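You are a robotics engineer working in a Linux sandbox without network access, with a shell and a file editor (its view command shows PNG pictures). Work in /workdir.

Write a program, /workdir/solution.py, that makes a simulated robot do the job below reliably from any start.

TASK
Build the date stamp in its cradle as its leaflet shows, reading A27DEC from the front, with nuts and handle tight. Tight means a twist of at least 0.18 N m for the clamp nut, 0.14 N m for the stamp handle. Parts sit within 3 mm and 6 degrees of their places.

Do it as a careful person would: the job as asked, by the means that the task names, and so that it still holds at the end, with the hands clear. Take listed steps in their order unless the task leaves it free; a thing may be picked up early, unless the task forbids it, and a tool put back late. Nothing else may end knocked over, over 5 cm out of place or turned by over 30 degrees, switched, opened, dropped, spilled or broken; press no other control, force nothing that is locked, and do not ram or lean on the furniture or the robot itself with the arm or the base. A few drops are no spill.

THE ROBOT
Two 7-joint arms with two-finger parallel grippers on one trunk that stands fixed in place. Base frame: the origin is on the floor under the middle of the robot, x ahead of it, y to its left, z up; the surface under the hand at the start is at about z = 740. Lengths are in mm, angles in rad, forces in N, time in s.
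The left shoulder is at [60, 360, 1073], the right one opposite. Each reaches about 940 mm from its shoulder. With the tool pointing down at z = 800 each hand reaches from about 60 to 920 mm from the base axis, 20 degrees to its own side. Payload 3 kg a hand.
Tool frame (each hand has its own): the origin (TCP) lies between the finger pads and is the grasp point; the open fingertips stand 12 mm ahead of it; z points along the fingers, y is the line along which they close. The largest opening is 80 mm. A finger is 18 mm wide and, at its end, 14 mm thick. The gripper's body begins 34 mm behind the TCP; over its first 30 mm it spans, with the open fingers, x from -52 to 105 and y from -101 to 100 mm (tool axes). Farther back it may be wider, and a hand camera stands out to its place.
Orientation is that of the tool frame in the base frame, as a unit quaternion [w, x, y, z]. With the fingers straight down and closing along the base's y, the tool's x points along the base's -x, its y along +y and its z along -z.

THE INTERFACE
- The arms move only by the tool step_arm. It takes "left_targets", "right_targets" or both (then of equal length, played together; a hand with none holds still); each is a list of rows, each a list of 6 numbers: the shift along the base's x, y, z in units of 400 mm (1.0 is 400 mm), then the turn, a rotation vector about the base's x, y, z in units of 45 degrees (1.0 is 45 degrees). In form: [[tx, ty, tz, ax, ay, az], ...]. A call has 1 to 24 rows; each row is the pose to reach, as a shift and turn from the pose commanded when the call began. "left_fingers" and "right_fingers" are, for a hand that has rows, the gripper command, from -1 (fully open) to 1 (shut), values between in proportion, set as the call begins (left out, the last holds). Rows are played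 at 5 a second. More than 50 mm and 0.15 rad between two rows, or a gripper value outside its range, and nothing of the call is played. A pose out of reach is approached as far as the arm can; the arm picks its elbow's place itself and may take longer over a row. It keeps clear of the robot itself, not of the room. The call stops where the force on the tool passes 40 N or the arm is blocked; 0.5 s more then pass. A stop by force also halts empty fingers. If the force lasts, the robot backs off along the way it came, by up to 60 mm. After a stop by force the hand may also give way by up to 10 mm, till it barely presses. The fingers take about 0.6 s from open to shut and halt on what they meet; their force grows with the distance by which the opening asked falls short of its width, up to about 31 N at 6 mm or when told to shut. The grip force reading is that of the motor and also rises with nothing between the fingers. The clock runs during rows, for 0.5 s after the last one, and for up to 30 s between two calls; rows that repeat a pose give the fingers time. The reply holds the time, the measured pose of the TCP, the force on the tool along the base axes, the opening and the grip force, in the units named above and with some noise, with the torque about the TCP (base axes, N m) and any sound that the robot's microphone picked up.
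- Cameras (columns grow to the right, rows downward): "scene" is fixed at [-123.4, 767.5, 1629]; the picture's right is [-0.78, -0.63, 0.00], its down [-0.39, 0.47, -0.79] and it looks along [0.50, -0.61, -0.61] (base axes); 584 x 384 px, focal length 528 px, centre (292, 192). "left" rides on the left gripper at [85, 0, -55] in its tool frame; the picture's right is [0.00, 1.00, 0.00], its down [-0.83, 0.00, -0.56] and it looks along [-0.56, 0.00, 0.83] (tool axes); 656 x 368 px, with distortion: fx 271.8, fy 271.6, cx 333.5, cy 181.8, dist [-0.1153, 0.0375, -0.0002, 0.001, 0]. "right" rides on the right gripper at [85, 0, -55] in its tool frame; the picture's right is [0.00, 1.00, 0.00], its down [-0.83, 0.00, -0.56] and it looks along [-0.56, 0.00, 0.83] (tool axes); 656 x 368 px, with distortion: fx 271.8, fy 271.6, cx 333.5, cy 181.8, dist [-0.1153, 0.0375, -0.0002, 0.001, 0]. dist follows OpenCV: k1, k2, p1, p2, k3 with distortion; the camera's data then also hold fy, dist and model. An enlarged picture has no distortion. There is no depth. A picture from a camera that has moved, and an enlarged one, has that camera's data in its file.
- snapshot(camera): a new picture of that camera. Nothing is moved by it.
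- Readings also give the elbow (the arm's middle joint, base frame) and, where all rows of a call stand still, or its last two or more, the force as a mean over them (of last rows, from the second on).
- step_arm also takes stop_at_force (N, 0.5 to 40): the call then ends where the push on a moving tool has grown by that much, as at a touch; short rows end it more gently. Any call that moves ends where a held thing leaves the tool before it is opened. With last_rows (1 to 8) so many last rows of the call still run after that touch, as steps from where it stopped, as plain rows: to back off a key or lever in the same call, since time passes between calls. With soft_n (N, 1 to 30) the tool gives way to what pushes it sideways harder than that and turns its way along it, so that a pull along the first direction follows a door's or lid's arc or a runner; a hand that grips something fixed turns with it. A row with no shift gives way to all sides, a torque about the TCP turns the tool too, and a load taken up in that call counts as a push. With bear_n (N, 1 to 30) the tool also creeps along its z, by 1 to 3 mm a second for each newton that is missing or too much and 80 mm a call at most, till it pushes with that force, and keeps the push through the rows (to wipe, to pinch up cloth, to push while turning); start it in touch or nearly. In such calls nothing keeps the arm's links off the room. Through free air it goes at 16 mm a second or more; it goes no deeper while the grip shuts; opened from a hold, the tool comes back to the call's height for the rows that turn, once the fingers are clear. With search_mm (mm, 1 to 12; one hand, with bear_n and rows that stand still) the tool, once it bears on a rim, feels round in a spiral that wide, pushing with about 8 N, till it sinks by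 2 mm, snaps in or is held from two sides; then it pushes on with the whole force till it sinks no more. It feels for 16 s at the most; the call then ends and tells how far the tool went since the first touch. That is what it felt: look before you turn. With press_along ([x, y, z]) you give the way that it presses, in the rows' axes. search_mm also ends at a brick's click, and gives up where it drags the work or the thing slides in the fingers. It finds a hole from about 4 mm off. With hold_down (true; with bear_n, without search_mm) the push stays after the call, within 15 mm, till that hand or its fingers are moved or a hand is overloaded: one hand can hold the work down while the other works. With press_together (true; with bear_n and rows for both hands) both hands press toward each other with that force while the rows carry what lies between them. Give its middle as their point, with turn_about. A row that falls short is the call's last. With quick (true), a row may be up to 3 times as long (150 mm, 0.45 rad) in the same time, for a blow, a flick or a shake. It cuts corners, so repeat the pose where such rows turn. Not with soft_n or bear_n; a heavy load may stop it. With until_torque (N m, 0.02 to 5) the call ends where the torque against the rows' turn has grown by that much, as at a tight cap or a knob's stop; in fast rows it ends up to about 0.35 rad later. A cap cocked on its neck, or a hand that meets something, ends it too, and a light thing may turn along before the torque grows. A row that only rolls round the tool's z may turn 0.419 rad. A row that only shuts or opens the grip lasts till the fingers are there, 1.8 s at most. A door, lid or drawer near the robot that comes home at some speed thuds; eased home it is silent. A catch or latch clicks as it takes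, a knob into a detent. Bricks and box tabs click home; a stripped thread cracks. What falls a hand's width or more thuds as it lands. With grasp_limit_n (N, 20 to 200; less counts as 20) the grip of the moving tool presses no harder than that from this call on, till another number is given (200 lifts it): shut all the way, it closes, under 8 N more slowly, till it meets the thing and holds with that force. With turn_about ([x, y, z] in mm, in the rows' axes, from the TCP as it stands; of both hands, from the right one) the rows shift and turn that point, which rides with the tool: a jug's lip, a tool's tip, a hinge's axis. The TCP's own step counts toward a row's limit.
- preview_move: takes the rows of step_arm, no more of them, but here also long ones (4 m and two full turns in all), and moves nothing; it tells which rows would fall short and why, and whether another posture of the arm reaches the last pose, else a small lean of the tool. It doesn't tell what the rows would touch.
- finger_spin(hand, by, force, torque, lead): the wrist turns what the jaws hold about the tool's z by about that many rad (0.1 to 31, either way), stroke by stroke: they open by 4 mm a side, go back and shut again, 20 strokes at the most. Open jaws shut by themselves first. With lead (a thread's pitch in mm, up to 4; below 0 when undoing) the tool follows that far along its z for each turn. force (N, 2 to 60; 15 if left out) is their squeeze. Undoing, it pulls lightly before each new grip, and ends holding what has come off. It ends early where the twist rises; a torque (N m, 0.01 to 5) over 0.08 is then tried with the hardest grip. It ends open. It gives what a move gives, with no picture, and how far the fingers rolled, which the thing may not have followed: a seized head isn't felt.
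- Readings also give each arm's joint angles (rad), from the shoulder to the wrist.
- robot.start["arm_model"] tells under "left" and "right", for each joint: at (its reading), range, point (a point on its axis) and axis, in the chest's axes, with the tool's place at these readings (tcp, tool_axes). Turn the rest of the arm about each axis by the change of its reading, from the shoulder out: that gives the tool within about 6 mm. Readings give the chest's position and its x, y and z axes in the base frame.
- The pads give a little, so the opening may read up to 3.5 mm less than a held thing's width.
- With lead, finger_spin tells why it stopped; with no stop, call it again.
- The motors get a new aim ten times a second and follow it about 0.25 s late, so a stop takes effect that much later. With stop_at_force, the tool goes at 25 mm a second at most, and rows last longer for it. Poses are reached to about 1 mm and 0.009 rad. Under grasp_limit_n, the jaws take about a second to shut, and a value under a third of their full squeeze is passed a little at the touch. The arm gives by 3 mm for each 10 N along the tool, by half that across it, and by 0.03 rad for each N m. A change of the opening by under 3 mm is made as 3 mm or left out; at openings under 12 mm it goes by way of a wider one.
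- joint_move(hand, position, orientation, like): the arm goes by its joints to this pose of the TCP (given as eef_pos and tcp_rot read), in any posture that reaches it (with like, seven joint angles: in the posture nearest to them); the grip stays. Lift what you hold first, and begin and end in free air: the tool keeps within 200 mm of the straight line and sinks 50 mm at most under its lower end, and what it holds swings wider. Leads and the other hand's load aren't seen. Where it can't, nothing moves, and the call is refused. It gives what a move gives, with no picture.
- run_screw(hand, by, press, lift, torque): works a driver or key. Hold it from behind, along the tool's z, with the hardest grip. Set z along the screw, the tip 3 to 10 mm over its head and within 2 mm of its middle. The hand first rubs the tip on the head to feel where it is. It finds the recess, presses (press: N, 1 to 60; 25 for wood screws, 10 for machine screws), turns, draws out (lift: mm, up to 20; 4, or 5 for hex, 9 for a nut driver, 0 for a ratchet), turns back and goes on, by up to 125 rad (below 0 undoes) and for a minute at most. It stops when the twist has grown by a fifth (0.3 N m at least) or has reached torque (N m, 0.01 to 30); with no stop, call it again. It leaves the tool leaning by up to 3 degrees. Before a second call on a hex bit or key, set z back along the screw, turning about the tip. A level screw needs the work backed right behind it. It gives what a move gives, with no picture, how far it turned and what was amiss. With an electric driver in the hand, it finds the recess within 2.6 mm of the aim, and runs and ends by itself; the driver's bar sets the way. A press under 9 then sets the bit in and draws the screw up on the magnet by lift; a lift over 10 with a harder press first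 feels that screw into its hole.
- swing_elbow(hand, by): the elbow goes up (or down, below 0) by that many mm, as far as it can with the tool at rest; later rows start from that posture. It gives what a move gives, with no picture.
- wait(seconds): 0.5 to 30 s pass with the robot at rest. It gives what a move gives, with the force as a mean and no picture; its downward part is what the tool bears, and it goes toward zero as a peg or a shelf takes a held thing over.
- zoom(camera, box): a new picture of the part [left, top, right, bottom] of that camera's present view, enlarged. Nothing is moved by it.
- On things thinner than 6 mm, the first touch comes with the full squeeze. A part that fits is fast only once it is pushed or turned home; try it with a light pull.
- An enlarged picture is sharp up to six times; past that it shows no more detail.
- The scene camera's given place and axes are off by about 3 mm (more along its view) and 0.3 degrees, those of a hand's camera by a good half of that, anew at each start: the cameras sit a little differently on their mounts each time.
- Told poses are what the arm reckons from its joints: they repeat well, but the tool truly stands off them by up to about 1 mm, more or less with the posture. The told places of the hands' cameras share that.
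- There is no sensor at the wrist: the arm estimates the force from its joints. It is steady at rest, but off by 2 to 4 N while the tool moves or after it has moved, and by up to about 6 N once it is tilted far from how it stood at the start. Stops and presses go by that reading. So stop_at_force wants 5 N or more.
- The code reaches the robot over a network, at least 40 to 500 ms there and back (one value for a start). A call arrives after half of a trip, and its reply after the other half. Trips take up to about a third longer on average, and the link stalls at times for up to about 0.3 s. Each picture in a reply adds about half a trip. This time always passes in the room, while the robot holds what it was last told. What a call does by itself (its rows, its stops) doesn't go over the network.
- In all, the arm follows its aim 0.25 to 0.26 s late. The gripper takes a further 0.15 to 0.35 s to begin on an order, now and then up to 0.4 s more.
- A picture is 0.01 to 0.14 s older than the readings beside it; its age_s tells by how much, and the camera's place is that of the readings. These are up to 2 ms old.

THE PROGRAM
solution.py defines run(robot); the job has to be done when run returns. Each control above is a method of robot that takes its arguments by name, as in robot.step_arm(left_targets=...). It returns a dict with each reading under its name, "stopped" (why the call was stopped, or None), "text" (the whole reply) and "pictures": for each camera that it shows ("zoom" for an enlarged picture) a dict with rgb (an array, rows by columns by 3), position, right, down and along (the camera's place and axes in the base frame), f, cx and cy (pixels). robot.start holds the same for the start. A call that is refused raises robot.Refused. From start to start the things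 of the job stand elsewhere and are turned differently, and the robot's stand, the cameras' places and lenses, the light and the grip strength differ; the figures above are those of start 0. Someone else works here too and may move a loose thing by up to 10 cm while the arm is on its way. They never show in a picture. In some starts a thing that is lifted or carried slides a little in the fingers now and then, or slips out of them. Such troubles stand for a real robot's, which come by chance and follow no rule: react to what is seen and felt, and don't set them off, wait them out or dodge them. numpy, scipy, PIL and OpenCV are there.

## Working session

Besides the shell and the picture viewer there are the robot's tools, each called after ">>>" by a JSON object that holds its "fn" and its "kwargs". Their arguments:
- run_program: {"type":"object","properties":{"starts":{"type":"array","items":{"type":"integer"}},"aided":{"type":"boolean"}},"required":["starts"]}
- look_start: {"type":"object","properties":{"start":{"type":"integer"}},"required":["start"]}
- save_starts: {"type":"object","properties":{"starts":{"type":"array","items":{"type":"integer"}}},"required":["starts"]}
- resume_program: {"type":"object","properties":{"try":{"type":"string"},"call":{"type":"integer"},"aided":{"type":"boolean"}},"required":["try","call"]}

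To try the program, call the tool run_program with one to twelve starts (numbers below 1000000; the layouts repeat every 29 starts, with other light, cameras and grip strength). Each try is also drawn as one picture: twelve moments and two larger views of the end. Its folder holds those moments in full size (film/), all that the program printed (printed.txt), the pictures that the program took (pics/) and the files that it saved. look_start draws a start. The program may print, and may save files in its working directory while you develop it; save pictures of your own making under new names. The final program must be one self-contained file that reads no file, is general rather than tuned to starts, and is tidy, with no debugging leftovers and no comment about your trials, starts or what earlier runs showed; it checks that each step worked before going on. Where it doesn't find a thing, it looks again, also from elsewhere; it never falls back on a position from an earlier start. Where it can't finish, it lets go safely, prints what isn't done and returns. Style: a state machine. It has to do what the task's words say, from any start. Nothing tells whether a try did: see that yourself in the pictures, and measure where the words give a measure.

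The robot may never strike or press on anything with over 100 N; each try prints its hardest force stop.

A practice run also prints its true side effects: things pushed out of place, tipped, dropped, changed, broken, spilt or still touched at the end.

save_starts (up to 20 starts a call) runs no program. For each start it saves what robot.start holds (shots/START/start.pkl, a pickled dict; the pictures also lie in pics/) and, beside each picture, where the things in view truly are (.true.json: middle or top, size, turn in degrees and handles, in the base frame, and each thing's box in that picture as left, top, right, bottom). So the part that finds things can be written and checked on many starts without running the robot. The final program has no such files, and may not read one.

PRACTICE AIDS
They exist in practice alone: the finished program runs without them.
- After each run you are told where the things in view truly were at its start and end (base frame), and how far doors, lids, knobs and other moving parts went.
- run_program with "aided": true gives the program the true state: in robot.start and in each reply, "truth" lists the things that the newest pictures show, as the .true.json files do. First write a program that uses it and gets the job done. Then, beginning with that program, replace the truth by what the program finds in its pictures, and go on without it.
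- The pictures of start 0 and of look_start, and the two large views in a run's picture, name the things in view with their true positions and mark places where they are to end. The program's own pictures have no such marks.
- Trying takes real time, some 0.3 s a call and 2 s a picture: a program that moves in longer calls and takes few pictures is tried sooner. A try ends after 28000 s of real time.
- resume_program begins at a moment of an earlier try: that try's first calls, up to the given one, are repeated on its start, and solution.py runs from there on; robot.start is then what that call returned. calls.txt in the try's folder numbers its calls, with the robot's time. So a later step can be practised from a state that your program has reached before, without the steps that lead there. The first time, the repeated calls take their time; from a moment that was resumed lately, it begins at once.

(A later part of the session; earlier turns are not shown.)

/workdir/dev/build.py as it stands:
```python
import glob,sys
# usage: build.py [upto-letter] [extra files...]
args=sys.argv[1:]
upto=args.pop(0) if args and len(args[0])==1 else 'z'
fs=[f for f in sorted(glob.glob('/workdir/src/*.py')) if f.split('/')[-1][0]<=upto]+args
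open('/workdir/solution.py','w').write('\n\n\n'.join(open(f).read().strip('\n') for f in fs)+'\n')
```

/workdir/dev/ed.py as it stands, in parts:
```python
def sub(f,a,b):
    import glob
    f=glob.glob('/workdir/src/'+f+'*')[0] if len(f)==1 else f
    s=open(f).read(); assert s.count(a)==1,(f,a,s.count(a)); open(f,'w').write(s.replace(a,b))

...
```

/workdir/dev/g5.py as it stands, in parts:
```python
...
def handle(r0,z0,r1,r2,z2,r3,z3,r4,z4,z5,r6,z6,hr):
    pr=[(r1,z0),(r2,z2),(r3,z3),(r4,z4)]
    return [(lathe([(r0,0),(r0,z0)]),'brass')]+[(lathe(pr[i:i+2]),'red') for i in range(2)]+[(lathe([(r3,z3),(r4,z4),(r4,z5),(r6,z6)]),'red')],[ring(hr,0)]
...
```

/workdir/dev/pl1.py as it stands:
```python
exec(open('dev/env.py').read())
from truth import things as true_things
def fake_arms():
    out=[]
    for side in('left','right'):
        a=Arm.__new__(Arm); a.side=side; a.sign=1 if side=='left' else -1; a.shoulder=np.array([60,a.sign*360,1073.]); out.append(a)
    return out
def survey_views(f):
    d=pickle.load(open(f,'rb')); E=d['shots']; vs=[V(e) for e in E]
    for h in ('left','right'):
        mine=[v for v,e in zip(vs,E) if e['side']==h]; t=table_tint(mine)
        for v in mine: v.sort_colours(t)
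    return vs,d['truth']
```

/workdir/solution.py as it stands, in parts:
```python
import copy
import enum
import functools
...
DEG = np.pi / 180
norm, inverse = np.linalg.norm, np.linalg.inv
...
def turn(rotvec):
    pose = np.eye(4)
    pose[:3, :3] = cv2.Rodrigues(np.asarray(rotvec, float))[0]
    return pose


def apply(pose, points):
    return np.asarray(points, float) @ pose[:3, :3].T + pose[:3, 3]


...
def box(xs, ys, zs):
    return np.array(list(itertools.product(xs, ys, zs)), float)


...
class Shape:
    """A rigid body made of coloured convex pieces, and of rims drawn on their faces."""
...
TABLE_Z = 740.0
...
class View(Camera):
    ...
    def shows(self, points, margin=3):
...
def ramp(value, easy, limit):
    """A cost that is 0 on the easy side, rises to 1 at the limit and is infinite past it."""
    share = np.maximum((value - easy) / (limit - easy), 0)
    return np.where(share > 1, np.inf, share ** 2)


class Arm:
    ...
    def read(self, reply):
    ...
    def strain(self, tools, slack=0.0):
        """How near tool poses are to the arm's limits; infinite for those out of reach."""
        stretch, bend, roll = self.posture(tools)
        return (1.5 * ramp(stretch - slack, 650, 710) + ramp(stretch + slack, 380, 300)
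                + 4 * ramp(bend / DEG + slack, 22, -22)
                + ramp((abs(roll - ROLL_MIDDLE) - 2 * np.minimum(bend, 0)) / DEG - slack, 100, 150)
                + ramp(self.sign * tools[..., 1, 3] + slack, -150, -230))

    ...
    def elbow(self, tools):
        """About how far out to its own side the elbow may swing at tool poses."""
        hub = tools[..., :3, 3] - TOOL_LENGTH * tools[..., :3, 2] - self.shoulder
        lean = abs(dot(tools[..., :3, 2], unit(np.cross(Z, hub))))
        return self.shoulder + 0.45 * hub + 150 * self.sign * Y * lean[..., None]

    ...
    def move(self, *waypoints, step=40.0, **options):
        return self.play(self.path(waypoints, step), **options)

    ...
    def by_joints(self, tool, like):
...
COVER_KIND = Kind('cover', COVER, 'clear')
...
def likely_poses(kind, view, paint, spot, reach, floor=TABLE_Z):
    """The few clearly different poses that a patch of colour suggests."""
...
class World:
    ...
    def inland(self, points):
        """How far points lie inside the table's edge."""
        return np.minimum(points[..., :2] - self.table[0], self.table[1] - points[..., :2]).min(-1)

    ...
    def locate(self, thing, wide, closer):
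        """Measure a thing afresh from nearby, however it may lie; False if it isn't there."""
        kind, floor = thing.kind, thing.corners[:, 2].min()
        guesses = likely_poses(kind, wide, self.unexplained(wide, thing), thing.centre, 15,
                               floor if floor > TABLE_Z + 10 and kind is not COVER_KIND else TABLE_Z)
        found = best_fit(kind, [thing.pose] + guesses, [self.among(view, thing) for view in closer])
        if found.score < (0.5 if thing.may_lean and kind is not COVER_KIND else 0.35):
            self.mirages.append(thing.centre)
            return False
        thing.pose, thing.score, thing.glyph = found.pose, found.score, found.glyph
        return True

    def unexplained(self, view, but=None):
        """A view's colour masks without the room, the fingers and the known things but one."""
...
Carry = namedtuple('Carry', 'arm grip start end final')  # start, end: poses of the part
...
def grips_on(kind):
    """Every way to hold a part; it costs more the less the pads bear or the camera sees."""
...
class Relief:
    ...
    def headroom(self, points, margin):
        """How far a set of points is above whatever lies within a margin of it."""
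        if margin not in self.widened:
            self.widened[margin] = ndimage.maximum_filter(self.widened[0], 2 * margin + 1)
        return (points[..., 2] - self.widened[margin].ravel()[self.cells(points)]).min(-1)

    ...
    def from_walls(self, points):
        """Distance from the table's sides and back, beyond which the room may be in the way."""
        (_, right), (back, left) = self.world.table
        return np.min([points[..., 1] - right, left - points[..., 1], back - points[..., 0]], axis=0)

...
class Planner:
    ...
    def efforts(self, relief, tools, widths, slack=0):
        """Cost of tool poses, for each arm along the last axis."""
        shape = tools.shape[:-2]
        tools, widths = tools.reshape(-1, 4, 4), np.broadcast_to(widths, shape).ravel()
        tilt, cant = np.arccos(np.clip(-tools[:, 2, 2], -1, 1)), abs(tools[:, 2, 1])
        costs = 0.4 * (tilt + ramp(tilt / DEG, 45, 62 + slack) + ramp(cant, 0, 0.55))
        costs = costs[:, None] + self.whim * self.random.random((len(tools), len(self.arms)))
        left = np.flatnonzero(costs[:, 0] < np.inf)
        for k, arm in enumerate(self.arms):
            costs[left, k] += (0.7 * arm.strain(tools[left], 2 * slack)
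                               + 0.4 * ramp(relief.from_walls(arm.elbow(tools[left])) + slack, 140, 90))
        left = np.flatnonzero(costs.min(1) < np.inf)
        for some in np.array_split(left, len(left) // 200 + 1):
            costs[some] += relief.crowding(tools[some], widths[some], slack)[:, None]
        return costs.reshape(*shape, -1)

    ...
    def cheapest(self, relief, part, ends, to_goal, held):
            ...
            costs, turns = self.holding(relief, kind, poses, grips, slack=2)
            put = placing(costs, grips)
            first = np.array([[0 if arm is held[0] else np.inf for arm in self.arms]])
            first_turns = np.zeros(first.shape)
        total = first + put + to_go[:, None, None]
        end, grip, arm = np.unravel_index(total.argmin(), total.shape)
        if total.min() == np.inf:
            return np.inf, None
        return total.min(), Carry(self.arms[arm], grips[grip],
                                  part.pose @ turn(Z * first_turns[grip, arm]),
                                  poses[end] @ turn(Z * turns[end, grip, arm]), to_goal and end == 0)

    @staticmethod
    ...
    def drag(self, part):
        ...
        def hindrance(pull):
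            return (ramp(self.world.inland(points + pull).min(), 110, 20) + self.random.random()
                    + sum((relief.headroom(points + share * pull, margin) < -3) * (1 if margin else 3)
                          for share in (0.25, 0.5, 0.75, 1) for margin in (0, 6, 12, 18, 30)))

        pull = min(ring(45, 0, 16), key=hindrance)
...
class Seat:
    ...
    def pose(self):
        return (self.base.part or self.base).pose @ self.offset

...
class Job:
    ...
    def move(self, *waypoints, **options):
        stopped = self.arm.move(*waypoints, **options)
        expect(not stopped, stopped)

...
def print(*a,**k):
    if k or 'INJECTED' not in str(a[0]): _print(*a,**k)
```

```bash
cd /workdir && sed -n 321,610p src/g_job.py; cat dev/pl2.py; cat dev/dbg.py; cat dev/ev.sh
```

```text
        self.reach_to(tool)
        angle = 2 * np.pi * drop / seat.pitch
        strokes = int(abs(angle) / STROKE) + 1
        for _ in range(strokes):
            self.move(tool)
            reply = self.arm.read(self.robot.finger_spin(
                hand=self.arm.side, by=float(angle / strokes), lead=float(way * seat.pitch),
                **options))
            self.open_fingers(opening)
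            sunk = way * abs(reply['fingers rolled']) * seat.pitch / (2 * np.pi)
            tool, seat.part.pose = raised(tool, -sunk), raised(seat.part.pose, -sunk)
            why = reply['stopped'] or ''
            if why:
                break
        twists = [float(twist) for twist in re.findall(r'about ([\d.]+) N m', why)]
        return 'torque asked for' in why or max(twists, default=0) > 1.4 * seat.twist

    # ----- the states

    def prepare(self):
        for self.arm in self.arms:
            self.swing_to(self.arm.home)
            self.arm.set_fingers(WIDEST)
            if not self.arm.calibrate():
                self.move(shift(200, -60 * self.arm.sign, 0) @ self.arm.home)
                self.arm.calibrate()
                self.move(self.arm.home)
        return State.SURVEY

    def survey(self):
        """Look over the whole table from above, each time from other places."""
        if self.world.table is not None:
            self.travel(self.arm.home)
        views, aside = [], (0, 60, 30)[self.surveys % 3]
        self.surveys += 1
        for self.arm in self.arms:
            own = []
            for x, y, tilt in ((490, 360, 21), (620, 360, 5), (620, 120, 5), (490, 120, 21)):
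                eye = (x - aside / 2, self.arm.sign * (y - aside), 1140)
                tool = tool_pose(eye, 0, Y * (tilt - aside / 12) * DEG) @ shift(-MOUNT[:3, 3])
                self.move(tool, opening=WIDEST)
                own.append(self.arm.zoom(WIDE_FRAME))
            self.swing_to(self.arm.home)
            self.arm.table_tint = table_tint(own)
            views += [view.sort_colours(self.arm.table_tint) for view in own]
        if self.world.table is None:
            self.world.map_table(views)
        self.world.study(views)
        if not self.cradle.part:
            expect(self.world.all_of(CRADLE_KIND), 'the cradle is not seen')
            cradle, = self.world.all_of(CRADLE_KIND)
            if cradle.pose[0, 1] < 0:
                cradle.pose = cradle.pose @ turn(Z * np.pi)
            self.go_and_look(cradle.centre, 230)
            cradle.pose, score = fit(CRADLE, cradle.pose, [self.view_of(cradle)],
                                     freedom((2.5, 2.5, 1.5), (0, 0, 1)))
            expect(score > 0.3, 'the cradle is not seen clearly')
            self.cradle.part = cradle
        return State.CHOOSE

    def choose(self):
        """Take up the first step that isn't done, and the part that has to be moved for it."""
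        step = next((step for step in self.steps if not step.done), None)
        if step is None:
            return State.REVIEW
        if step is not self.step:
            self.step, self.eyes, self.hiding_places = step, [], []
            self.tight, self.planner.whim = 0, 0.0
        step.tries += 0.5
        if step.tries > MOST_TRIES:
            return State.GIVE_UP
        if self.lost_at is not None:
            return State.SEARCH
        if step.verb != 'fit':
            return State.GAUGE
        if step.seat.part:
            return State.VERIFY
        self.part = self.in_the_way() or self.candidate()
        if self.part:
            return State.INSPECT
        step.tries += 0.5
        if self.hiding_places:
            self.lost_at = self.hiding_places.pop(0)
            return State.SEARCH
        self.world.things = [thing for thing in self.world.things
                             if thing.fixed or thing.kind is not step.seat.kind]
        self.hiding_places = [thing.centre for thing in self.world.things
                              if thing.kind.colour in ('green', 'wood')]
        return State.SURVEY

    def search(self):
        """Look from three sides at the place where a part went missing."""
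        spot, self.lost_at = np.r_[self.lost_at[:2], TABLE_Z + 10], None
        self.world.hunt([self.go_and_look(spot, 280, study=False) for _ in range(3)])
        return State.CHOOSE

    def inspect(self):
        """See from nearby how the part lies, and plan how to move it."""
        part = self.part
        closer = []
        for _ in range(2 if part.may_lean else 1):
            wide = self.go_and_look(part.centre, 160 + 0.6 * part.kind.radius)
            closer.append(self.arm.look_at(part.surroundings(14)))
        if part not in self.world.things:
            if len(self.world.all_of(part.kind)) < part.kind.count:
                self.lost_at = part.centre
            return State.CHOOSE
        if not self.world.locate(part, wide, closer):
            self.world.things.remove(part)
            self.lost_at = part.centre
            return State.CHOOSE
        if self.has_fallen_home() or part is not (self.in_the_way() or self.candidate()):
            return State.CHOOSE
        expect(part.glyph or part.kind.name != 'type' or part.pose[2, 2] < 0.9,
               'its character cannot be read from here')
        self.route = self.planner.carry(part, self.goal())
        part.may_lean = True   # should it have to be seen again
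        if part.stuck and not self.route:
            return State.DRAG
        part.stuck = not self.route
        expect(self.route, f'the {part.kind.name} cannot be taken as it lies')
        part.pose = self.route.start
        return State.PICK

    def drag(self):
        """With shut fingers on its top, draw a part out of a place where it cannot be gripped."""
        choice = self.planner.drag(self.part)
        expect(choice, f'the {self.part.kind.name} cannot be reached')
        arm, tool, pull = choice
        self.use(arm)
        self.travel(raised(tool, 15), opening=0)
        expect(self.feel_to(raised(tool, -12)) > 2.5, 'the part was not felt where it was seen')
        arm.play([shift(share * pull) @ arm.tool for share in np.linspace(0, 1, 12)],
                 bear_n=TOUCH_N, press_along=[0, 0, -1])
        self.part.pose = shift(pull) @ self.part.pose
        self.move(raised(arm.tool, HOVER), step=15)
        return State.CHOOSE

    def pick(self):
        part, grip = self.part, self.route.grip
        self.use(self.route.arm)
        self.travel(raised(part.pose @ grip.pose, HOVER), grip.opening)
        tips = (2, 0.6) if part.kind is COVER_KIND else (0, 0)
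        pose, score = fit(part.shape, part.pose, [self.view_of(part)],
                          np.vstack([freedom((1.3, 1.3, 1.2), (0, 0, 0.5 + 30 / part.kind.radius)),
                                     freedom((0, 0, 0), (*tips, 0), part.pose)]))
        expect(score > 0.65 * part.score and norm(step_between(part.pose, pose)[:3]) < 4,
               f'the {part.kind.name} is not as it was last seen')
        part.pose = pose
        grasp = pose @ grip.pose
        self.reach_to(grasp)
        self.arm.set_fingers(0)
        self.grip = grip
        expect(self.is_holding(), 'the fingers did not close on the part as they should')
        self.move(raised(self.arm.tool, 40), step=10)
        self.measure_grip()
        return State.CARRY

    def carry(self):
        """Bring the part over its seat or a stopover, as suits the way that it is held."""
        self.route = self.planner.carry(self.part, self.goal(), (self.arm, self.grip))
        expect(self.route, 'there is no place to bring it as it is held')
        seat, end, gap = self.step.seat, self.route.end, 25
        if self.route.final:
            gap = seat.entry + 14
            if seat.pitch:   # keep the stud in sight, and the wrist free to start the thread
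                roll = self.arm.posture(end @ self.grip.pose)[2]
                gap, end = gap + 16, end @ turn(Z * self.arm.sign * (ROLL_MIDDLE - roll))
        self.route = self.route._replace(end=end)
        self.travel(raised(end @ self.grip.pose, gap))
        if self.measure_grip(0.2 if self.part.kind is COVER_KIND else 0.04) > 1.5:
            self.step.tries += 0.5
            expect(self.step.tries < MOST_TRIES, 'the part keeps sliding in the fingers')
            return State.CARRY
        return State.INSERT if self.route.final else State.SET_DOWN

    def set_down(self):
        height = self.feel_to(raised(self.route.end @ self.grip.pose, -2)) - 2
        expect(height < 4, 'the part met something before the table')
        self.let_go()
        self.part.settle(self.part.centre + Z)
        self.cleared.append(self.part)
        return State.CHOOSE

    def insert(self):
        """Lower the part onto its seat, feeling round for the way in if it catches."""
        seat, arm = self.step.seat, self.arm
        way_round = inverse(seat.pose) @ self.route.end
        expect(seat.kind is FRAME_KIND or self.sees_work(), 'the frame is not seen in its place')
        if seat.kind is HANDLE_KIND:
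            expect(self.seen_on(seat.base, seat.base.part), 'its stud is not seen')
        landed = raised(seat.pose @ way_round, seat.lands)
        home = landed @ self.grip.pose
        self.feel_to(raised(home, seat.entry - seat.lands + 3))
        if self.feel_to(raised(home, -5)) > 7.5 and self.is_holding():
            arm.play([arm.tool] * 3, bear_n=TOUCH_N, search_mm=3, press_along=[0, 0, -1])
        expect(self.is_holding(), 'the part has slipped out of the fingers')
        height = arm.tool[2, 3] - home[2, 3]
        expect(-6 < height < max(2.5, (seat.entry - seat.lands) / 3), 'it did not go home')
        if seat.pitch:
            arm.play([raised(landed, height) @ turn(-Z * angle) @ self.grip.pose
                      for angle in np.arange(0, 2, 0.13)], bear_n=5)
        self.let_go()
        seat.part, self.part.fixed = self.part, True
        self.part.pose = raised(seat.pose, seat.lands)
        return State.VERIFY

    def verify(self):
        self.check_seat(self.step.seat)
        self.step.done = True
        return State.CHOOSE

    def gauge(self):
        """See how far down its stud a nut or the handle is."""
        step, seat = self.step, self.step.seat
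        self.hover_over(seat.part)
        self.check_seat(seat)
        if self.tight and seat.height > NEARLY_HOME:
            return State.EASE
        step.done = self.tight >= 3 if step.verb == 'tighten' else seat.height < NEARLY_HOME
        if step.done:
            return State.CHOOSE
        step.tries += 0.5
        return State.SPIN if step.tries < MOST_TRIES else State.GIVE_UP

    def spin(self):
        """Screw on; in tightening, a nut goes only a little lower than its mate, and then that does."""
        step, seat = self.step, self.step.seat
        drop = seat.height - NEARLY_HOME + 0.6
        if step.verb == 'tighten':
            step.seat = seat.mate
            drop = 3 if self.tight or seat.mate is seat else max(seat.height - seat.mate.height, 0) + 0.4
        self.tight = self.tight + 1 if self.screw(seat, drop, torque=1.7 * seat.twist) else 0
        return State.GAUGE

    def ease(self):
        """Undo the lower nut a little, since it may be levering the cover against the other."""
        seats = [seat for seat in (self.step.seat, self.step.seat.mate) if seat.part]
        self.tight = 0
        self.screw(min(seats, key=lambda seat: seat.height), -0.7, force=60)
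        raise Setback('it was tight before it was down')

    def recover(self):
        """Get the hand clear, and go on from what it still holds."""
        if not self.cradle.part:
            return State.SURVEY
        if self.grip and not self.is_holding():
            self.lost_at = self.arm.tool[:3, 3]
            self.world.things.remove(self.part)
            self.arm.set_fingers(max(self.arm.opening, self.grip.width) + 2 * FINGER_GAP)
            self.grip = None
        self.move(withdrawn(self.arm.tool, 20), step=5)
        return State.CARRY if self.grip else State.CHOOSE

    def review(self):
        """Check once more that the frame is in its cradle, and that nuts and handle are down."""
        self.eyes = []
        self.go_and_look(self.seats[0].part.centre + 20 * Z, 220)
        for seat in self.seats:
            if seat.pitch:
                self.check_seat(seat)
        return State.FINISH

    def give_up(self):
        route = self.is_holding() and self.planner.carry(self.part, None, (self.arm, self.grip))
        if route:
            self.travel(raised(route.end @ self.grip.pose, 25))
        return State.RELEASE

    def release(self):
        if self.is_holding():
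            self.feel_to(raised(self.arm.tool, TABLE_Z - self.arm.tool[2, 3]))
            self.let_go()
        self.grip = None
        return State.FINISH

    def finish(self):
        if self.world.table is not None:
            self.travel(self.arm.home)


def run(robot):
    Job(robot).run()
exec(open('dev/pl1.py').read())
def true_world(s):
    w=World(); T=true_things(s)
    cs=[]
    for t in T:
        off={'letter holder':(4,264),'figure holder':(-116,264),'cover rest':(-36,-271)}.get(t['name'])
        if off and ((np.subtract(t['centre'][:2],off)-(586,-74))%50==0).all(): cs.append(np.subtract(t['centre'][:2],off))
    c=np.median(cs,0) if s!=22 else np.array([586,-24]); w.table=np.array([[c[0]-243,c[1]-566],[c[0]+415,c[1]+566]]).astype(int)
    w.things=[Thing(CRADLE_KIND,shift(*c,740)@turn(-Z*np.pi/2)),Thing(LEAFLET_KIND,shift(c[0]+175,c[1]+20,740)@turn(-Z*np.pi/2))]
    for t in T:
        n=t['name']; g=GL.get(n[:-5])
        kind=TYPE_KINDS[GLYPHS[g][0]] if g else KINDS[2] if n=='letter holder' else KINDS[3] if n=='figure holder' else next(k for k in KINDS if n.endswith(k.name))
        ax=X if kind is COVER_KIND and t['tilt']>8 else Y
        th=Thing(kind,shift(t['centre'])@turn(Z*t['yaw']*DEG)@turn(ax*t['tilt']*DEG)@shift(-kind.shape.middle)); th.glyph=g
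        if kind is HANDLE_KIND and t['tilt']>45: th.pose=shift(*t['centre'][:2],740)@turn(Z*(t['yaw']+HY)*DEG)@kind.rests[1]
        th.settle(th.centre+Z); w.things.append(th)
    return w
HY=0
def run(s,show=True):
    w=true_world(s); P=Planner(w,fake_arms()); F=w.things[0].pose@shift(0,0,POCKET_Z); out=[]; t0=time.time(); n=0
    cover=w.all_of(COVER_KIND)[0]; todo=[]
    loc=apply(inverse(w.things[0].pose)@cover.pose,COVER.points)
    if (abs(loc[:,:2])<(110,42)).all(1).any(): todo.append(('x',cover,None))
    ghosts=[Thing(FRAME_KIND,F),Thing(COVER_KIND,F@shift(0,0,28)),Thing(NUT_KIND,F@shift(73,0,35)),Thing(NUT_KIND,F@shift(-73,0,35))]
    todo+=[('x'+(t.glyph or t.kind.name[0]),t,None) for t in w.things if t.kind.name in('type','nut','handle') and (t.glyph or 'A') in TEXT and norm(t.centre-F[:3,3])<220 and P.hemmed_in(t,ghosts)]
    todo+=[('F',w.all_of(FRAME_KIND)[0],F)]+[(g,next(t for t in w.things if t.glyph==g),F@shift((i-2.5)*SLOT_PITCH,0,TYPE_Z)) for i,g in enumerate(TEXT) if any(t.glyph==g for t in w.things)]+[('c',cover,F@shift(0,0,COVER_Z))]
    todo+=[('n',t,F@shift(x,0,35)) for t,x in zip(w.all_of(NUT_KIND),(-73,73))]+[('h',w.all_of(HANDLE_KIND)[0],F@shift(0,0,35))]
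    for name,part,goal in todo:
        txt=name+':'
        for i in range(5):
            c=P.carry(part,goal); n+=1
            if c is None: txt+='NONE!%s%s'%(part.centre[:2].round(),P.holding(Relief(w,part),part.kind,[part.pose,part.pose if goal is None else goal],grips_on(part.kind))[0].min((1,2))); break
            part.pose=c.start; c2=P.carry(part,goal,(c.arm,c.grip)); c=c2
            a,b=[round(norm(tilt_of(p@c.grip.pose))/DEG) for p in(c.start,c.end)]
            txt+=c.arm.side[0].upper()+('%d/%d'%(a,b) if a or b else '')+('s' if c.grip.width in(6,16) else '')
            part.pose=c.end
            if c.final or goal is None: break
        else: txt+='LOOP!'
        out.append(txt)
    print(s,F[:2,3].round(),n,'%.0fs'%(time.time()-t0),' '.join(out),flush=True)
if __name__=='__main__':
    for s in map(int,sys.argv[1:]): run(s)
import pickle,time as _t,traceback as _tb
np.set_printoptions(suppress=True,precision=2,linewidth=200)
_K=np.array([1,1,1,57.3,57.3,57.3]); _F=open('trace.txt','w'); _N=[0]; _CL=[0]; _J=[None]; _TR={}
def _log(*a): print(*a,file=_F,flush=True)
def _desc(T): return np.r_[T[:3,3],heading(T[:3,0])/DEG,np.arccos(np.clip(T[2,2],-1,1))/DEG].round(1)
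def _wrap(cls,name,after=None,before=None):
    f=getattr(cls,name)
    def g(self,*a,**k):
        b=before(self,*a,**k) if before else None
        r=f(self,*a,**k)
        if after: after(self,r,b,*a,**k)
        return r
    setattr(cls,name,g)
def _read(self,r,b,reply):
    _CL[0]=reply.get('clock',0)
    ex=[l for l in reply.get('text','').split('\n') if l and not l.startswith(('left','right','chest','clock')) and 'stop_at_force' not in l and 'push on the tool' not in l]
    ex=[l for l in ex if not l.startswith(('stops so far','hardest press')) and 'as much as was asked' not in l and not l.startswith('joint')]
    el=reply.get(self.side+'_elbow'); gf=reply.get(self.side+'_grasp_force'); self.gf=gf
    if el[1]<-410 or abs(self.joints[2])>.6: _log('      ELBOW',self.side,el,self.joints,self.tool[:3,3])
    if ex and _CL[0]>0: _log('      R',' | '.join(ex)[:260],'open',self.opening)
_wrap(Arm,'read',_read)
def _zoom(self,frame):
    r=self.robot.zoom(camera=self.side, box=[int(v) for v in frame]); picture=r['pictures']['zoom']; j=_J[0]
    _N[0]+=1
    pickle.dump(dict(side=self.side,c=picture,tool=self.tool,mount=self.mount,opening=self.opening,tint=self.table_tint,truth=r.get('truth'),table=j and j.world.table,
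        things=j and [(KINDS.index(t.kind),t.pose,t.glyph,t.fixed,t is j.part) for t in j.world.things]),open('v%03d.pkl'%_N[0],'wb'))
    return View(picture, self.tool @ self.mount, fingers_at(self.tool, self.opening))
Arm.zoom=_zoom
_fit=fit; _Q=[0]
def fit(shape,pose,views,free):
    p,s=_fit(shape,pose,views,free)
    if not _Q[0]: _log('    v%d'%_N[0],next((k.name for k in KINDS if k.shape is shape),'?'),step_between(pose,p)*_K,round(s,2))
    return p,s
def _q(self,*a,**k): _Q[0]+=1; return list(self.things)
def _study(self,r,b,*a):
    _Q[0]-=1
    for t in b:
        if t not in self.things: _log('    v%d gone'%_N[0],t.kind.name,t.glyph,_desc(t.pose))
    for t in self.things:
        if t not in b: _log('    v%d new'%_N[0],t.kind.name,t.glyph,_desc(t.pose),round(t.score,2))
_wrap(World,'study',_study,_q)
_wrap(World,'hunt',_study,_q)
def _loc(self,r,b,t,*a): _Q[0]-=1; _log('    v%d locate'%_N[0],r,t.kind.name,t.glyph,_desc(t.pose),round(t.score,2))
_wrap(World,'locate',_loc,_q)
_wrap(Planner,'carry',lambda s,c,b,*a,**k:_log('    plan',c and (c.arm.side,c.grip.width,'lean',round(norm(tilt_of(c.grip.pose))/DEG,1),str(c.grip.pose[:3,3]),'tilts',[round(norm(tilt_of(p@c.grip.pose))/DEG) for p in(c.start,c.end)],str(_desc(c.end)),bool(c.final)),'%.0fs'%(_t.process_time()-b)),lambda *a,**k:_t.process_time())
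_wrap(Job,'feel_to',lambda s,r,b,T:_log('    feel',step_between(T,s.arm.tool)*_K))
_wrap(Job,'seen_on',lambda s,r,b,seat,p:_log('    seat',seat.name,r,step_between(seat.pose,p.pose)[:3]))
_fh=fit_held
def fit_held(t,tool,v,w):
    _Q[0]+=1; p,s=_fh(t,tool,v,w); _Q[0]-=1
    _log('    v%d held'%_N[0],t.kind.name,step_between(np.eye(4),inverse(tool)@p@inverse(t.pose)@tool)*_K,round(s,2)); return p,s
_wrap(Arm,'set_fingers',lambda s,r,b,o:o==0 and _log('    shut',s.opening,s.gf))
def _state(name):
    f=getattr(Job,name)
    def g(self):
        _J[0]=self
        if name!='choose': _log('%.0f'%_CL[0],name.upper(),self.step.verb,self.step.seat.name,self.arm.side,self.step.tries)
        try: return f(self)
        except Setback as e: _log('  !!',e,'open',self.arm.opening,_desc(self.arm.tool)); raise
        except Exception: _log(_tb.format_exc()); raise
    setattr(Job,name,g)
for _s in State: _state(_s.name.lower())
#!/bin/bash
# notable events of runs
for d in /workdir/runs/$1*; do echo "== $(basename $d) $(tail -1 $d/trace.txt | cut -c1-60)"; grep -n -E '!!|ELBOW|  R |False|Error|SURVEY|SEARCH' $d/trace.txt | grep -v "rolled\|SURVEY fit type frame right 0" | cut -c1-${3:-150} | head -${2:-12}; done
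```

```bash
cd /workdir && nproc && free -m && awk 'length>100{print FILENAME": "FNR": "length}' src/*.py && (timeout 560 python3 dev/pl2.py 8 18 7 21 3 26 2>&1 | cut -c1-260)
```

```text
2
               total        used        free      shared  buff/cache   available
Mem:            3984         372        3521          13         334        3612
Swap:              0           0           0
src/b_models.py: 74: 102
src/c_fitting.py: 98: 103
src/d_arm.py: 135: 102
src/d_arm.py: 140: 102
src/e_world.py: 26: 102
src/e_world.py: 76: 102
src/e_world.py: 79: 101
src/e_world.py: 283: 102
src/e_world.py: 293: 101
src/e_world.py: 340: 103
src/f_planning.py: 69: 102
src/f_planning.py: 84: 102
src/f_planning.py: 117: 101
src/f_planning.py: 148: 104
src/f_planning.py: 240: 101
src/f_planning.py: 251: 102
src/f_planning.py: 256: 102
src/g_job.py: 197: 102
src/g_job.py: 281: 107
src/g_job.py: 547: 104
src/g_job.py: 552: 105
8 [736.  26.] 15 19s xn:R10/10 F:R20/20 A:L 2:L 7:L20/20sL D:L E:L C:L c:L n:RL n:R h:R36/50L
18 [636. -74.] 14 24s F:R A:L 2:L 7:L50/29L11/0 D:L E:R C:L10/10R c:L n:R n:R h:R34/50R
7 [686. -74.] 13 11s F:R A:R 2:L 7:R20/20 D:R E:R C:LsR c:R18/10s n:R n:R h:R20/20R
21 [736. -24.] 17 19s x:R11/0s xA:L30/30s xn:R20/20 F:R A:LsL 2:L 7:R D:R E:R20/20 C:LsR c:R n:L n:R h:R44/40R
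3 [686. -24.] 15 18s xE:R20/20 F:R A:L10/10 2:L20/20sL 7:L D:L20/20R E:R C:R20/20 c:R6/0 n:R n:R h:R34/50R
26 [686. -24.] 14 18s x7:R10/10 F:L A:L 2:L 7:R D:L E:L C:L c:R21/0s n:R n:R h:R22/16R44/40R
```

```bash
cd /workdir && cat dev/ed.py && awk 'length>100{print FILENAME":"FNR": "$0}' src/*.py
```

```text
def sub(f,a,b):
    import glob
    f=glob.glob('/workdir/src/'+f+'*')[0] if len(f)==1 else f
    s=open(f).read(); assert s.count(a)==1,(f,a,s.count(a)); open(f,'w').write(s.replace(a,b))

def cut(f,a,b,new):
    import glob
    f=glob.glob('/workdir/src/'+f+'*')[0]; s=open(f).read(); assert s.count(a)==1,(a,s.count(a)); i=s.index(a); j=s.index(b,i); open(f,'w').write(s[:i]+new+s[j:])
src/b_models.py:74:     return Shape([(np.vstack(body), colour), (box((-7.1, 7.1), (-8.75, 8.75), (1.1, 7.85)), 'rubber'),
src/c_fitting.py:98:         black = (light < -0.8) & (warm > -0.25) & (warm < 0.6) & (green < 0.09) | grey & (light < -0.3)
src/d_arm.py:135:         """Go through free air in stages by the joints, which keeps the elbow up and off the walls."""
src/d_arm.py:140:             stopped = self.by_joints(tool, like) if self.strain(tool, 8) < np.inf else self.move(tool)
src/e_world.py:26:             for yaw in np.linspace(0, span, int(span * min(self.radius, 80) / 5) + 1, endpoint=False):
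src/e_world.py:76:         flat = np.dstack(np.meshgrid(np.linspace(-6.75, 6.75, 28), np.linspace(9.75, -9.75, 40), [0]))
src/e_world.py:79:         for pose, (face, size) in itertools.product((self.pose, self.pose @ turn(Z * np.pi)), faces):
src/e_world.py:283:         """How far a find is to be believed, by its edges and its colour in the views that show it."""
src/e_world.py:293:                                floor if floor > TABLE_Z + 10 and kind is not COVER_KIND else TABLE_Z)
src/e_world.py:340:             guesses = [pose for pose in likely_poses(kind, view, paint, spot, 0.9 * kind.radius, floor)
src/f_planning.py:69:     return min((grip for grip in grips_on(kind) if grip.pose[2, 2] < -0.999 and grip.pose[2, 3] > 15),
src/f_planning.py:84:                 floor = np.mgrid[low[0]:high[0], low[1]:high[1], TABLE_Z:TABLE_Z + 1].reshape(3, -1).T
src/f_planning.py:117:         return np.min([points[..., 1] - right, left - points[..., 1], back - points[..., 0]], axis=0)
src/f_planning.py:148:                                + 0.4 * ramp(relief.from_walls(arm.elbow(tools[left])) + slack, 140, 90))
src/f_planning.py:240:                                   poses[end] @ turn(Z * turns[end, grip, arm]), to_goal and end == 0)
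src/f_planning.py:251:         """An arm, a pose with its shut fingers on a part, and the shift that draws the part clear."""
src/f_planning.py:256:                     + sum((relief.headroom(points + share * pull, margin) < -3) * (1 if margin else 3)
src/g_job.py:197:         """Whether the frame is seen in its place; corrects where all fitted parts are known to be."""
src/g_job.py:281:         if score < 0.3 or norm(miss[:2]) > 2.2 or askew > 5 * DEG or not -2.5 < miss[2] < seat.lands + 2.5:
src/g_job.py:547:         """Screw on; in tightening, a nut goes only a little lower than its mate, and then that does."""
src/g_job.py:552:             drop = 3 if self.tight or seat.mate is seat else max(seat.height - seat.mate.height, 0) + 0.4
```

```bash
cd /workdir && cp -r src /tmp/src_before_tidy && cat > /tmp/tidy.py <<'EOF'
exec(open('/workdir/dev/ed.py').read())
sub('a', 'import copy\n', '''"""Build the date stamp in its cradle: frame, types, clear cover, clamp nuts and handle.

The hand cameras find the parts by fitting models of their edges to the pictures. A planner
picks the arm and the grip for each part, with stopovers on the table where it has to be taken
anew. The state machine Job, at the end of the file, works through the leaflet's steps and
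checks each one by sight and feel.
"""

import copy
''')
sub('b', '''    return Shape([(np.vstack(body), colour), (box((-7.1, 7.1), (-8.75, 8.75), (1.1, 7.85)), 'rubber'),
''', '''    return Shape([(np.vstack(body), colour),
                  (box((-7.1, 7.1), (-8.75, 8.75), (1.1, 7.85)), 'rubber'),
''')
sub('c', '''        black = (light < -0.8) & (warm > -0.25) & (warm < 0.6) & (green < 0.09) | grey & (light < -0.3)
''', '''        dark = (light < -0.8) & (warm > -0.25) & (warm < 0.6) & (green < 0.09)
        black = dark | grey & (light < -0.3)
''')
sub('d', '''"""Go through free air in stages by the joints, which keeps the elbow up and off the walls."""''',
 '''"""Go through free air in stages by the joints; the elbow stays up and off the walls."""''')
sub('d', '''            stopped = self.by_joints(tool, like) if self.strain(tool, 8) < np.inf else self.move(tool)
''', '''            in_reach = self.strain(tool, 8) < np.inf
            stopped = self.by_joints(tool, like) if in_reach else self.move(tool)
''')
sub('e', '''            for yaw in np.linspace(0, span, int(span * min(self.radius, 80) / 5) + 1, endpoint=False):
''', '''            count = int(span * min(self.radius, 80) / 5) + 1
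            for yaw in np.linspace(0, span, count, endpoint=False):
''')
sub('e', '''        flat = np.dstack(np.meshgrid(np.linspace(-6.75, 6.75, 28), np.linspace(9.75, -9.75, 40), [0]))
''', '''        xs, ys = np.linspace(-6.75, 6.75, 28), np.linspace(9.75, -9.75, 40)
        flat = np.dstack(np.meshgrid(xs, ys, [0]))
        poses = (self.pose, self.pose @ turn(Z * np.pi))
''')
sub('e', 'itertools.product((self.pose, self.pose @ turn(Z * np.pi)), faces)', 'itertools.product(poses, faces)')
sub('e', '"""How far a find is to be believed, by its edges and its colour in the views that show it."""',
 '"""How far to believe a find, by its edges and its colour in the views that show it."""')
sub('e', '''        guesses = likely_poses(kind, wide, self.unexplained(wide, thing), thing.centre, 15,
                               floor if floor > TABLE_Z + 10 and kind is not COVER_KIND else TABLE_Z)
''', '''        if floor <= TABLE_Z + 10 or kind is COVER_KIND:
            floor = TABLE_Z
        guesses = likely_poses(kind, wide, self.unexplained(wide, thing), thing.centre, 15, floor)
''')
sub('e', '''            guesses = [pose for pose in likely_poses(kind, view, paint, spot, 0.9 * kind.radius, floor)
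                       if view.shows(apply(pose, kind.solid)).mean() > kind.least_shown]
''', '''            poses = likely_poses(kind, view, paint, spot, 0.9 * kind.radius, floor)
            guesses = [pose for pose in poses
                       if view.shows(apply(pose, kind.solid)).mean() > kind.least_shown]
''')
sub('f', '''    return min((grip for grip in grips_on(kind) if grip.pose[2, 2] < -0.999 and grip.pose[2, 3] > 15),
               key=lambda grip: grip.cost)
''', '''    upright = [grip for grip in grips_on(kind) if grip.pose[2, 2] < -0.999 and grip.pose[2, 3] > 15]
    return min(upright, key=lambda grip: grip.cost)
''')
sub('f', '''                floor = np.mgrid[low[0]:high[0], low[1]:high[1], TABLE_Z:TABLE_Z + 1].reshape(3, -1).T
''', '''                floor = np.mgrid[low[0]:high[0], low[1]:high[1], TABLE_Z:TABLE_Z + 1]
                floor = floor.reshape(3, -1).T
''')
sub('f', '''        return np.min([points[..., 1] - right, left - points[..., 1], back - points[..., 0]], axis=0)
''', '''        x, y = points[..., 0], points[..., 1]
        return np.min([y - right, left - y, back - x], axis=0)
''')
sub('f', '''            costs[left, k] += (0.7 * arm.strain(tools[left], 2 * slack)
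                               + 0.4 * ramp(relief.from_walls(arm.elbow(tools[left])) + slack, 140, 90))
''', '''            elbow_room = relief.from_walls(arm.elbow(tools[left]))
            costs[left, k] += (0.7 * arm.strain(tools[left], 2 * slack)
                               + 0.4 * ramp(elbow_room + slack, 140, 90))
''')
sub('f', '''        return total.min(), Carry(self.arms[arm], grips[grip],
                                  part.pose @ turn(Z * first_turns[grip, arm]),
                                  poses[end] @ turn(Z * turns[end, grip, arm]), to_goal and end == 0)
''', '''        carry = Carry(self.arms[arm], grips[grip], part.pose @ turn(Z * first_turns[grip, arm]),
                      poses[end] @ turn(Z * turns[end, grip, arm]), to_goal and end == 0)
        return total.min(), carry
''')
sub('f', '"""An arm, a pose with its shut fingers on a part, and the shift that draws the part clear."""',
 '"""An arm, a pose with its shut fingers on a part, and a shift that draws that clear."""')
sub('f', '''            return (ramp(self.world.inland(points + pull).min(), 110, 20) + self.random.random()
                    + sum((relief.headroom(points + share * pull, margin) < -3) * (1 if margin else 3)
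                          for share in (0.25, 0.5, 0.75, 1) for margin in (0, 6, 12, 18, 30)))
''', '''            rubs = sum((relief.headroom(points + share * pull, margin) < -3) * (1 if margin else 3)
                       for share in (0.25, 0.5, 0.75, 1) for margin in (0, 6, 12, 18, 30))
            brink = ramp(self.world.inland(points + pull).min(), 110, 20)
            return rubs + brink + self.random.random()
''')
sub('g', '"""Whether the frame is seen in its place; corrects where all fitted parts are known to be."""',
 '"""Whether the frame is seen in its place; corrects the poses of all fitted parts."""')
sub('g', '''        if score < 0.3 or norm(miss[:2]) > 2.2 or askew > 5 * DEG or not -2.5 < miss[2] < seat.lands + 2.5:
''', '''        in_place = norm(miss[:2]) < 2.2 and -2.5 < miss[2] < seat.lands + 2.5
        if score < 0.3 or not in_place or askew > 5 * DEG:
''')
sub('g', '"""Screw on; in tightening, a nut goes only a little lower than its mate, and then that does."""',
 '"""Screw on; in tightening, each nut in turn goes only a little lower than its mate."""')
sub('g', '''            drop = 3 if self.tight or seat.mate is seat else max(seat.height - seat.mate.height, 0) + 0.4
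''', '''            all_the_way = self.tight or seat.mate is seat
            drop = 3 if all_the_way else max(seat.height - seat.mate.height, 0) + 0.4
''')
EOF
python3 /tmp/tidy.py && awk 'length>100{print FILENAME":"FNR": "$0}' src/*.py; python3 dev/build.py && python3 -m pyflakes solution.py 2>&1 | head; python3 -c "
import time; t=time.time(); import solution; print(time.time()-t)"; rm -rf __pycache__; wc solution.py; grep -n -i -E 'debug|trial|start [0-9]|run [0-9]|open\(|pickle|truth' solution.py; timeout 200 python3 dev/pl2.py 7 | cut -c1-200
```

```text
python3.13: No module named pyflakes
0.31475329399108887
 2025 11595 96814 solution.py
522:def search(shape, pose, views, free, trials=500):
537:            tries = best[random.integers(len(best), size=trials)]
1679:    def reopen(self, seat):
1716:        self.reopen(seat)
7 [686. -74.] 13 15s F:R A:R 2:L 7:R20/20 D:R E:R C:LsR c:R18/10s n:R n:R h:R20/20R
```

```bash
cd /workdir && sed -i 's/trials=500/draws=500/; s/size=trials/size=draws/' src/c_fitting.py && python3 dev/build.py && python3 -m py_compile solution.py && rm -rf __pycache__ && cp solution.py /tmp/final_v1.py; df -h /workdir | tail -1
```

```text
/dev/vda        252G  8.1G   74G  10% /
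```

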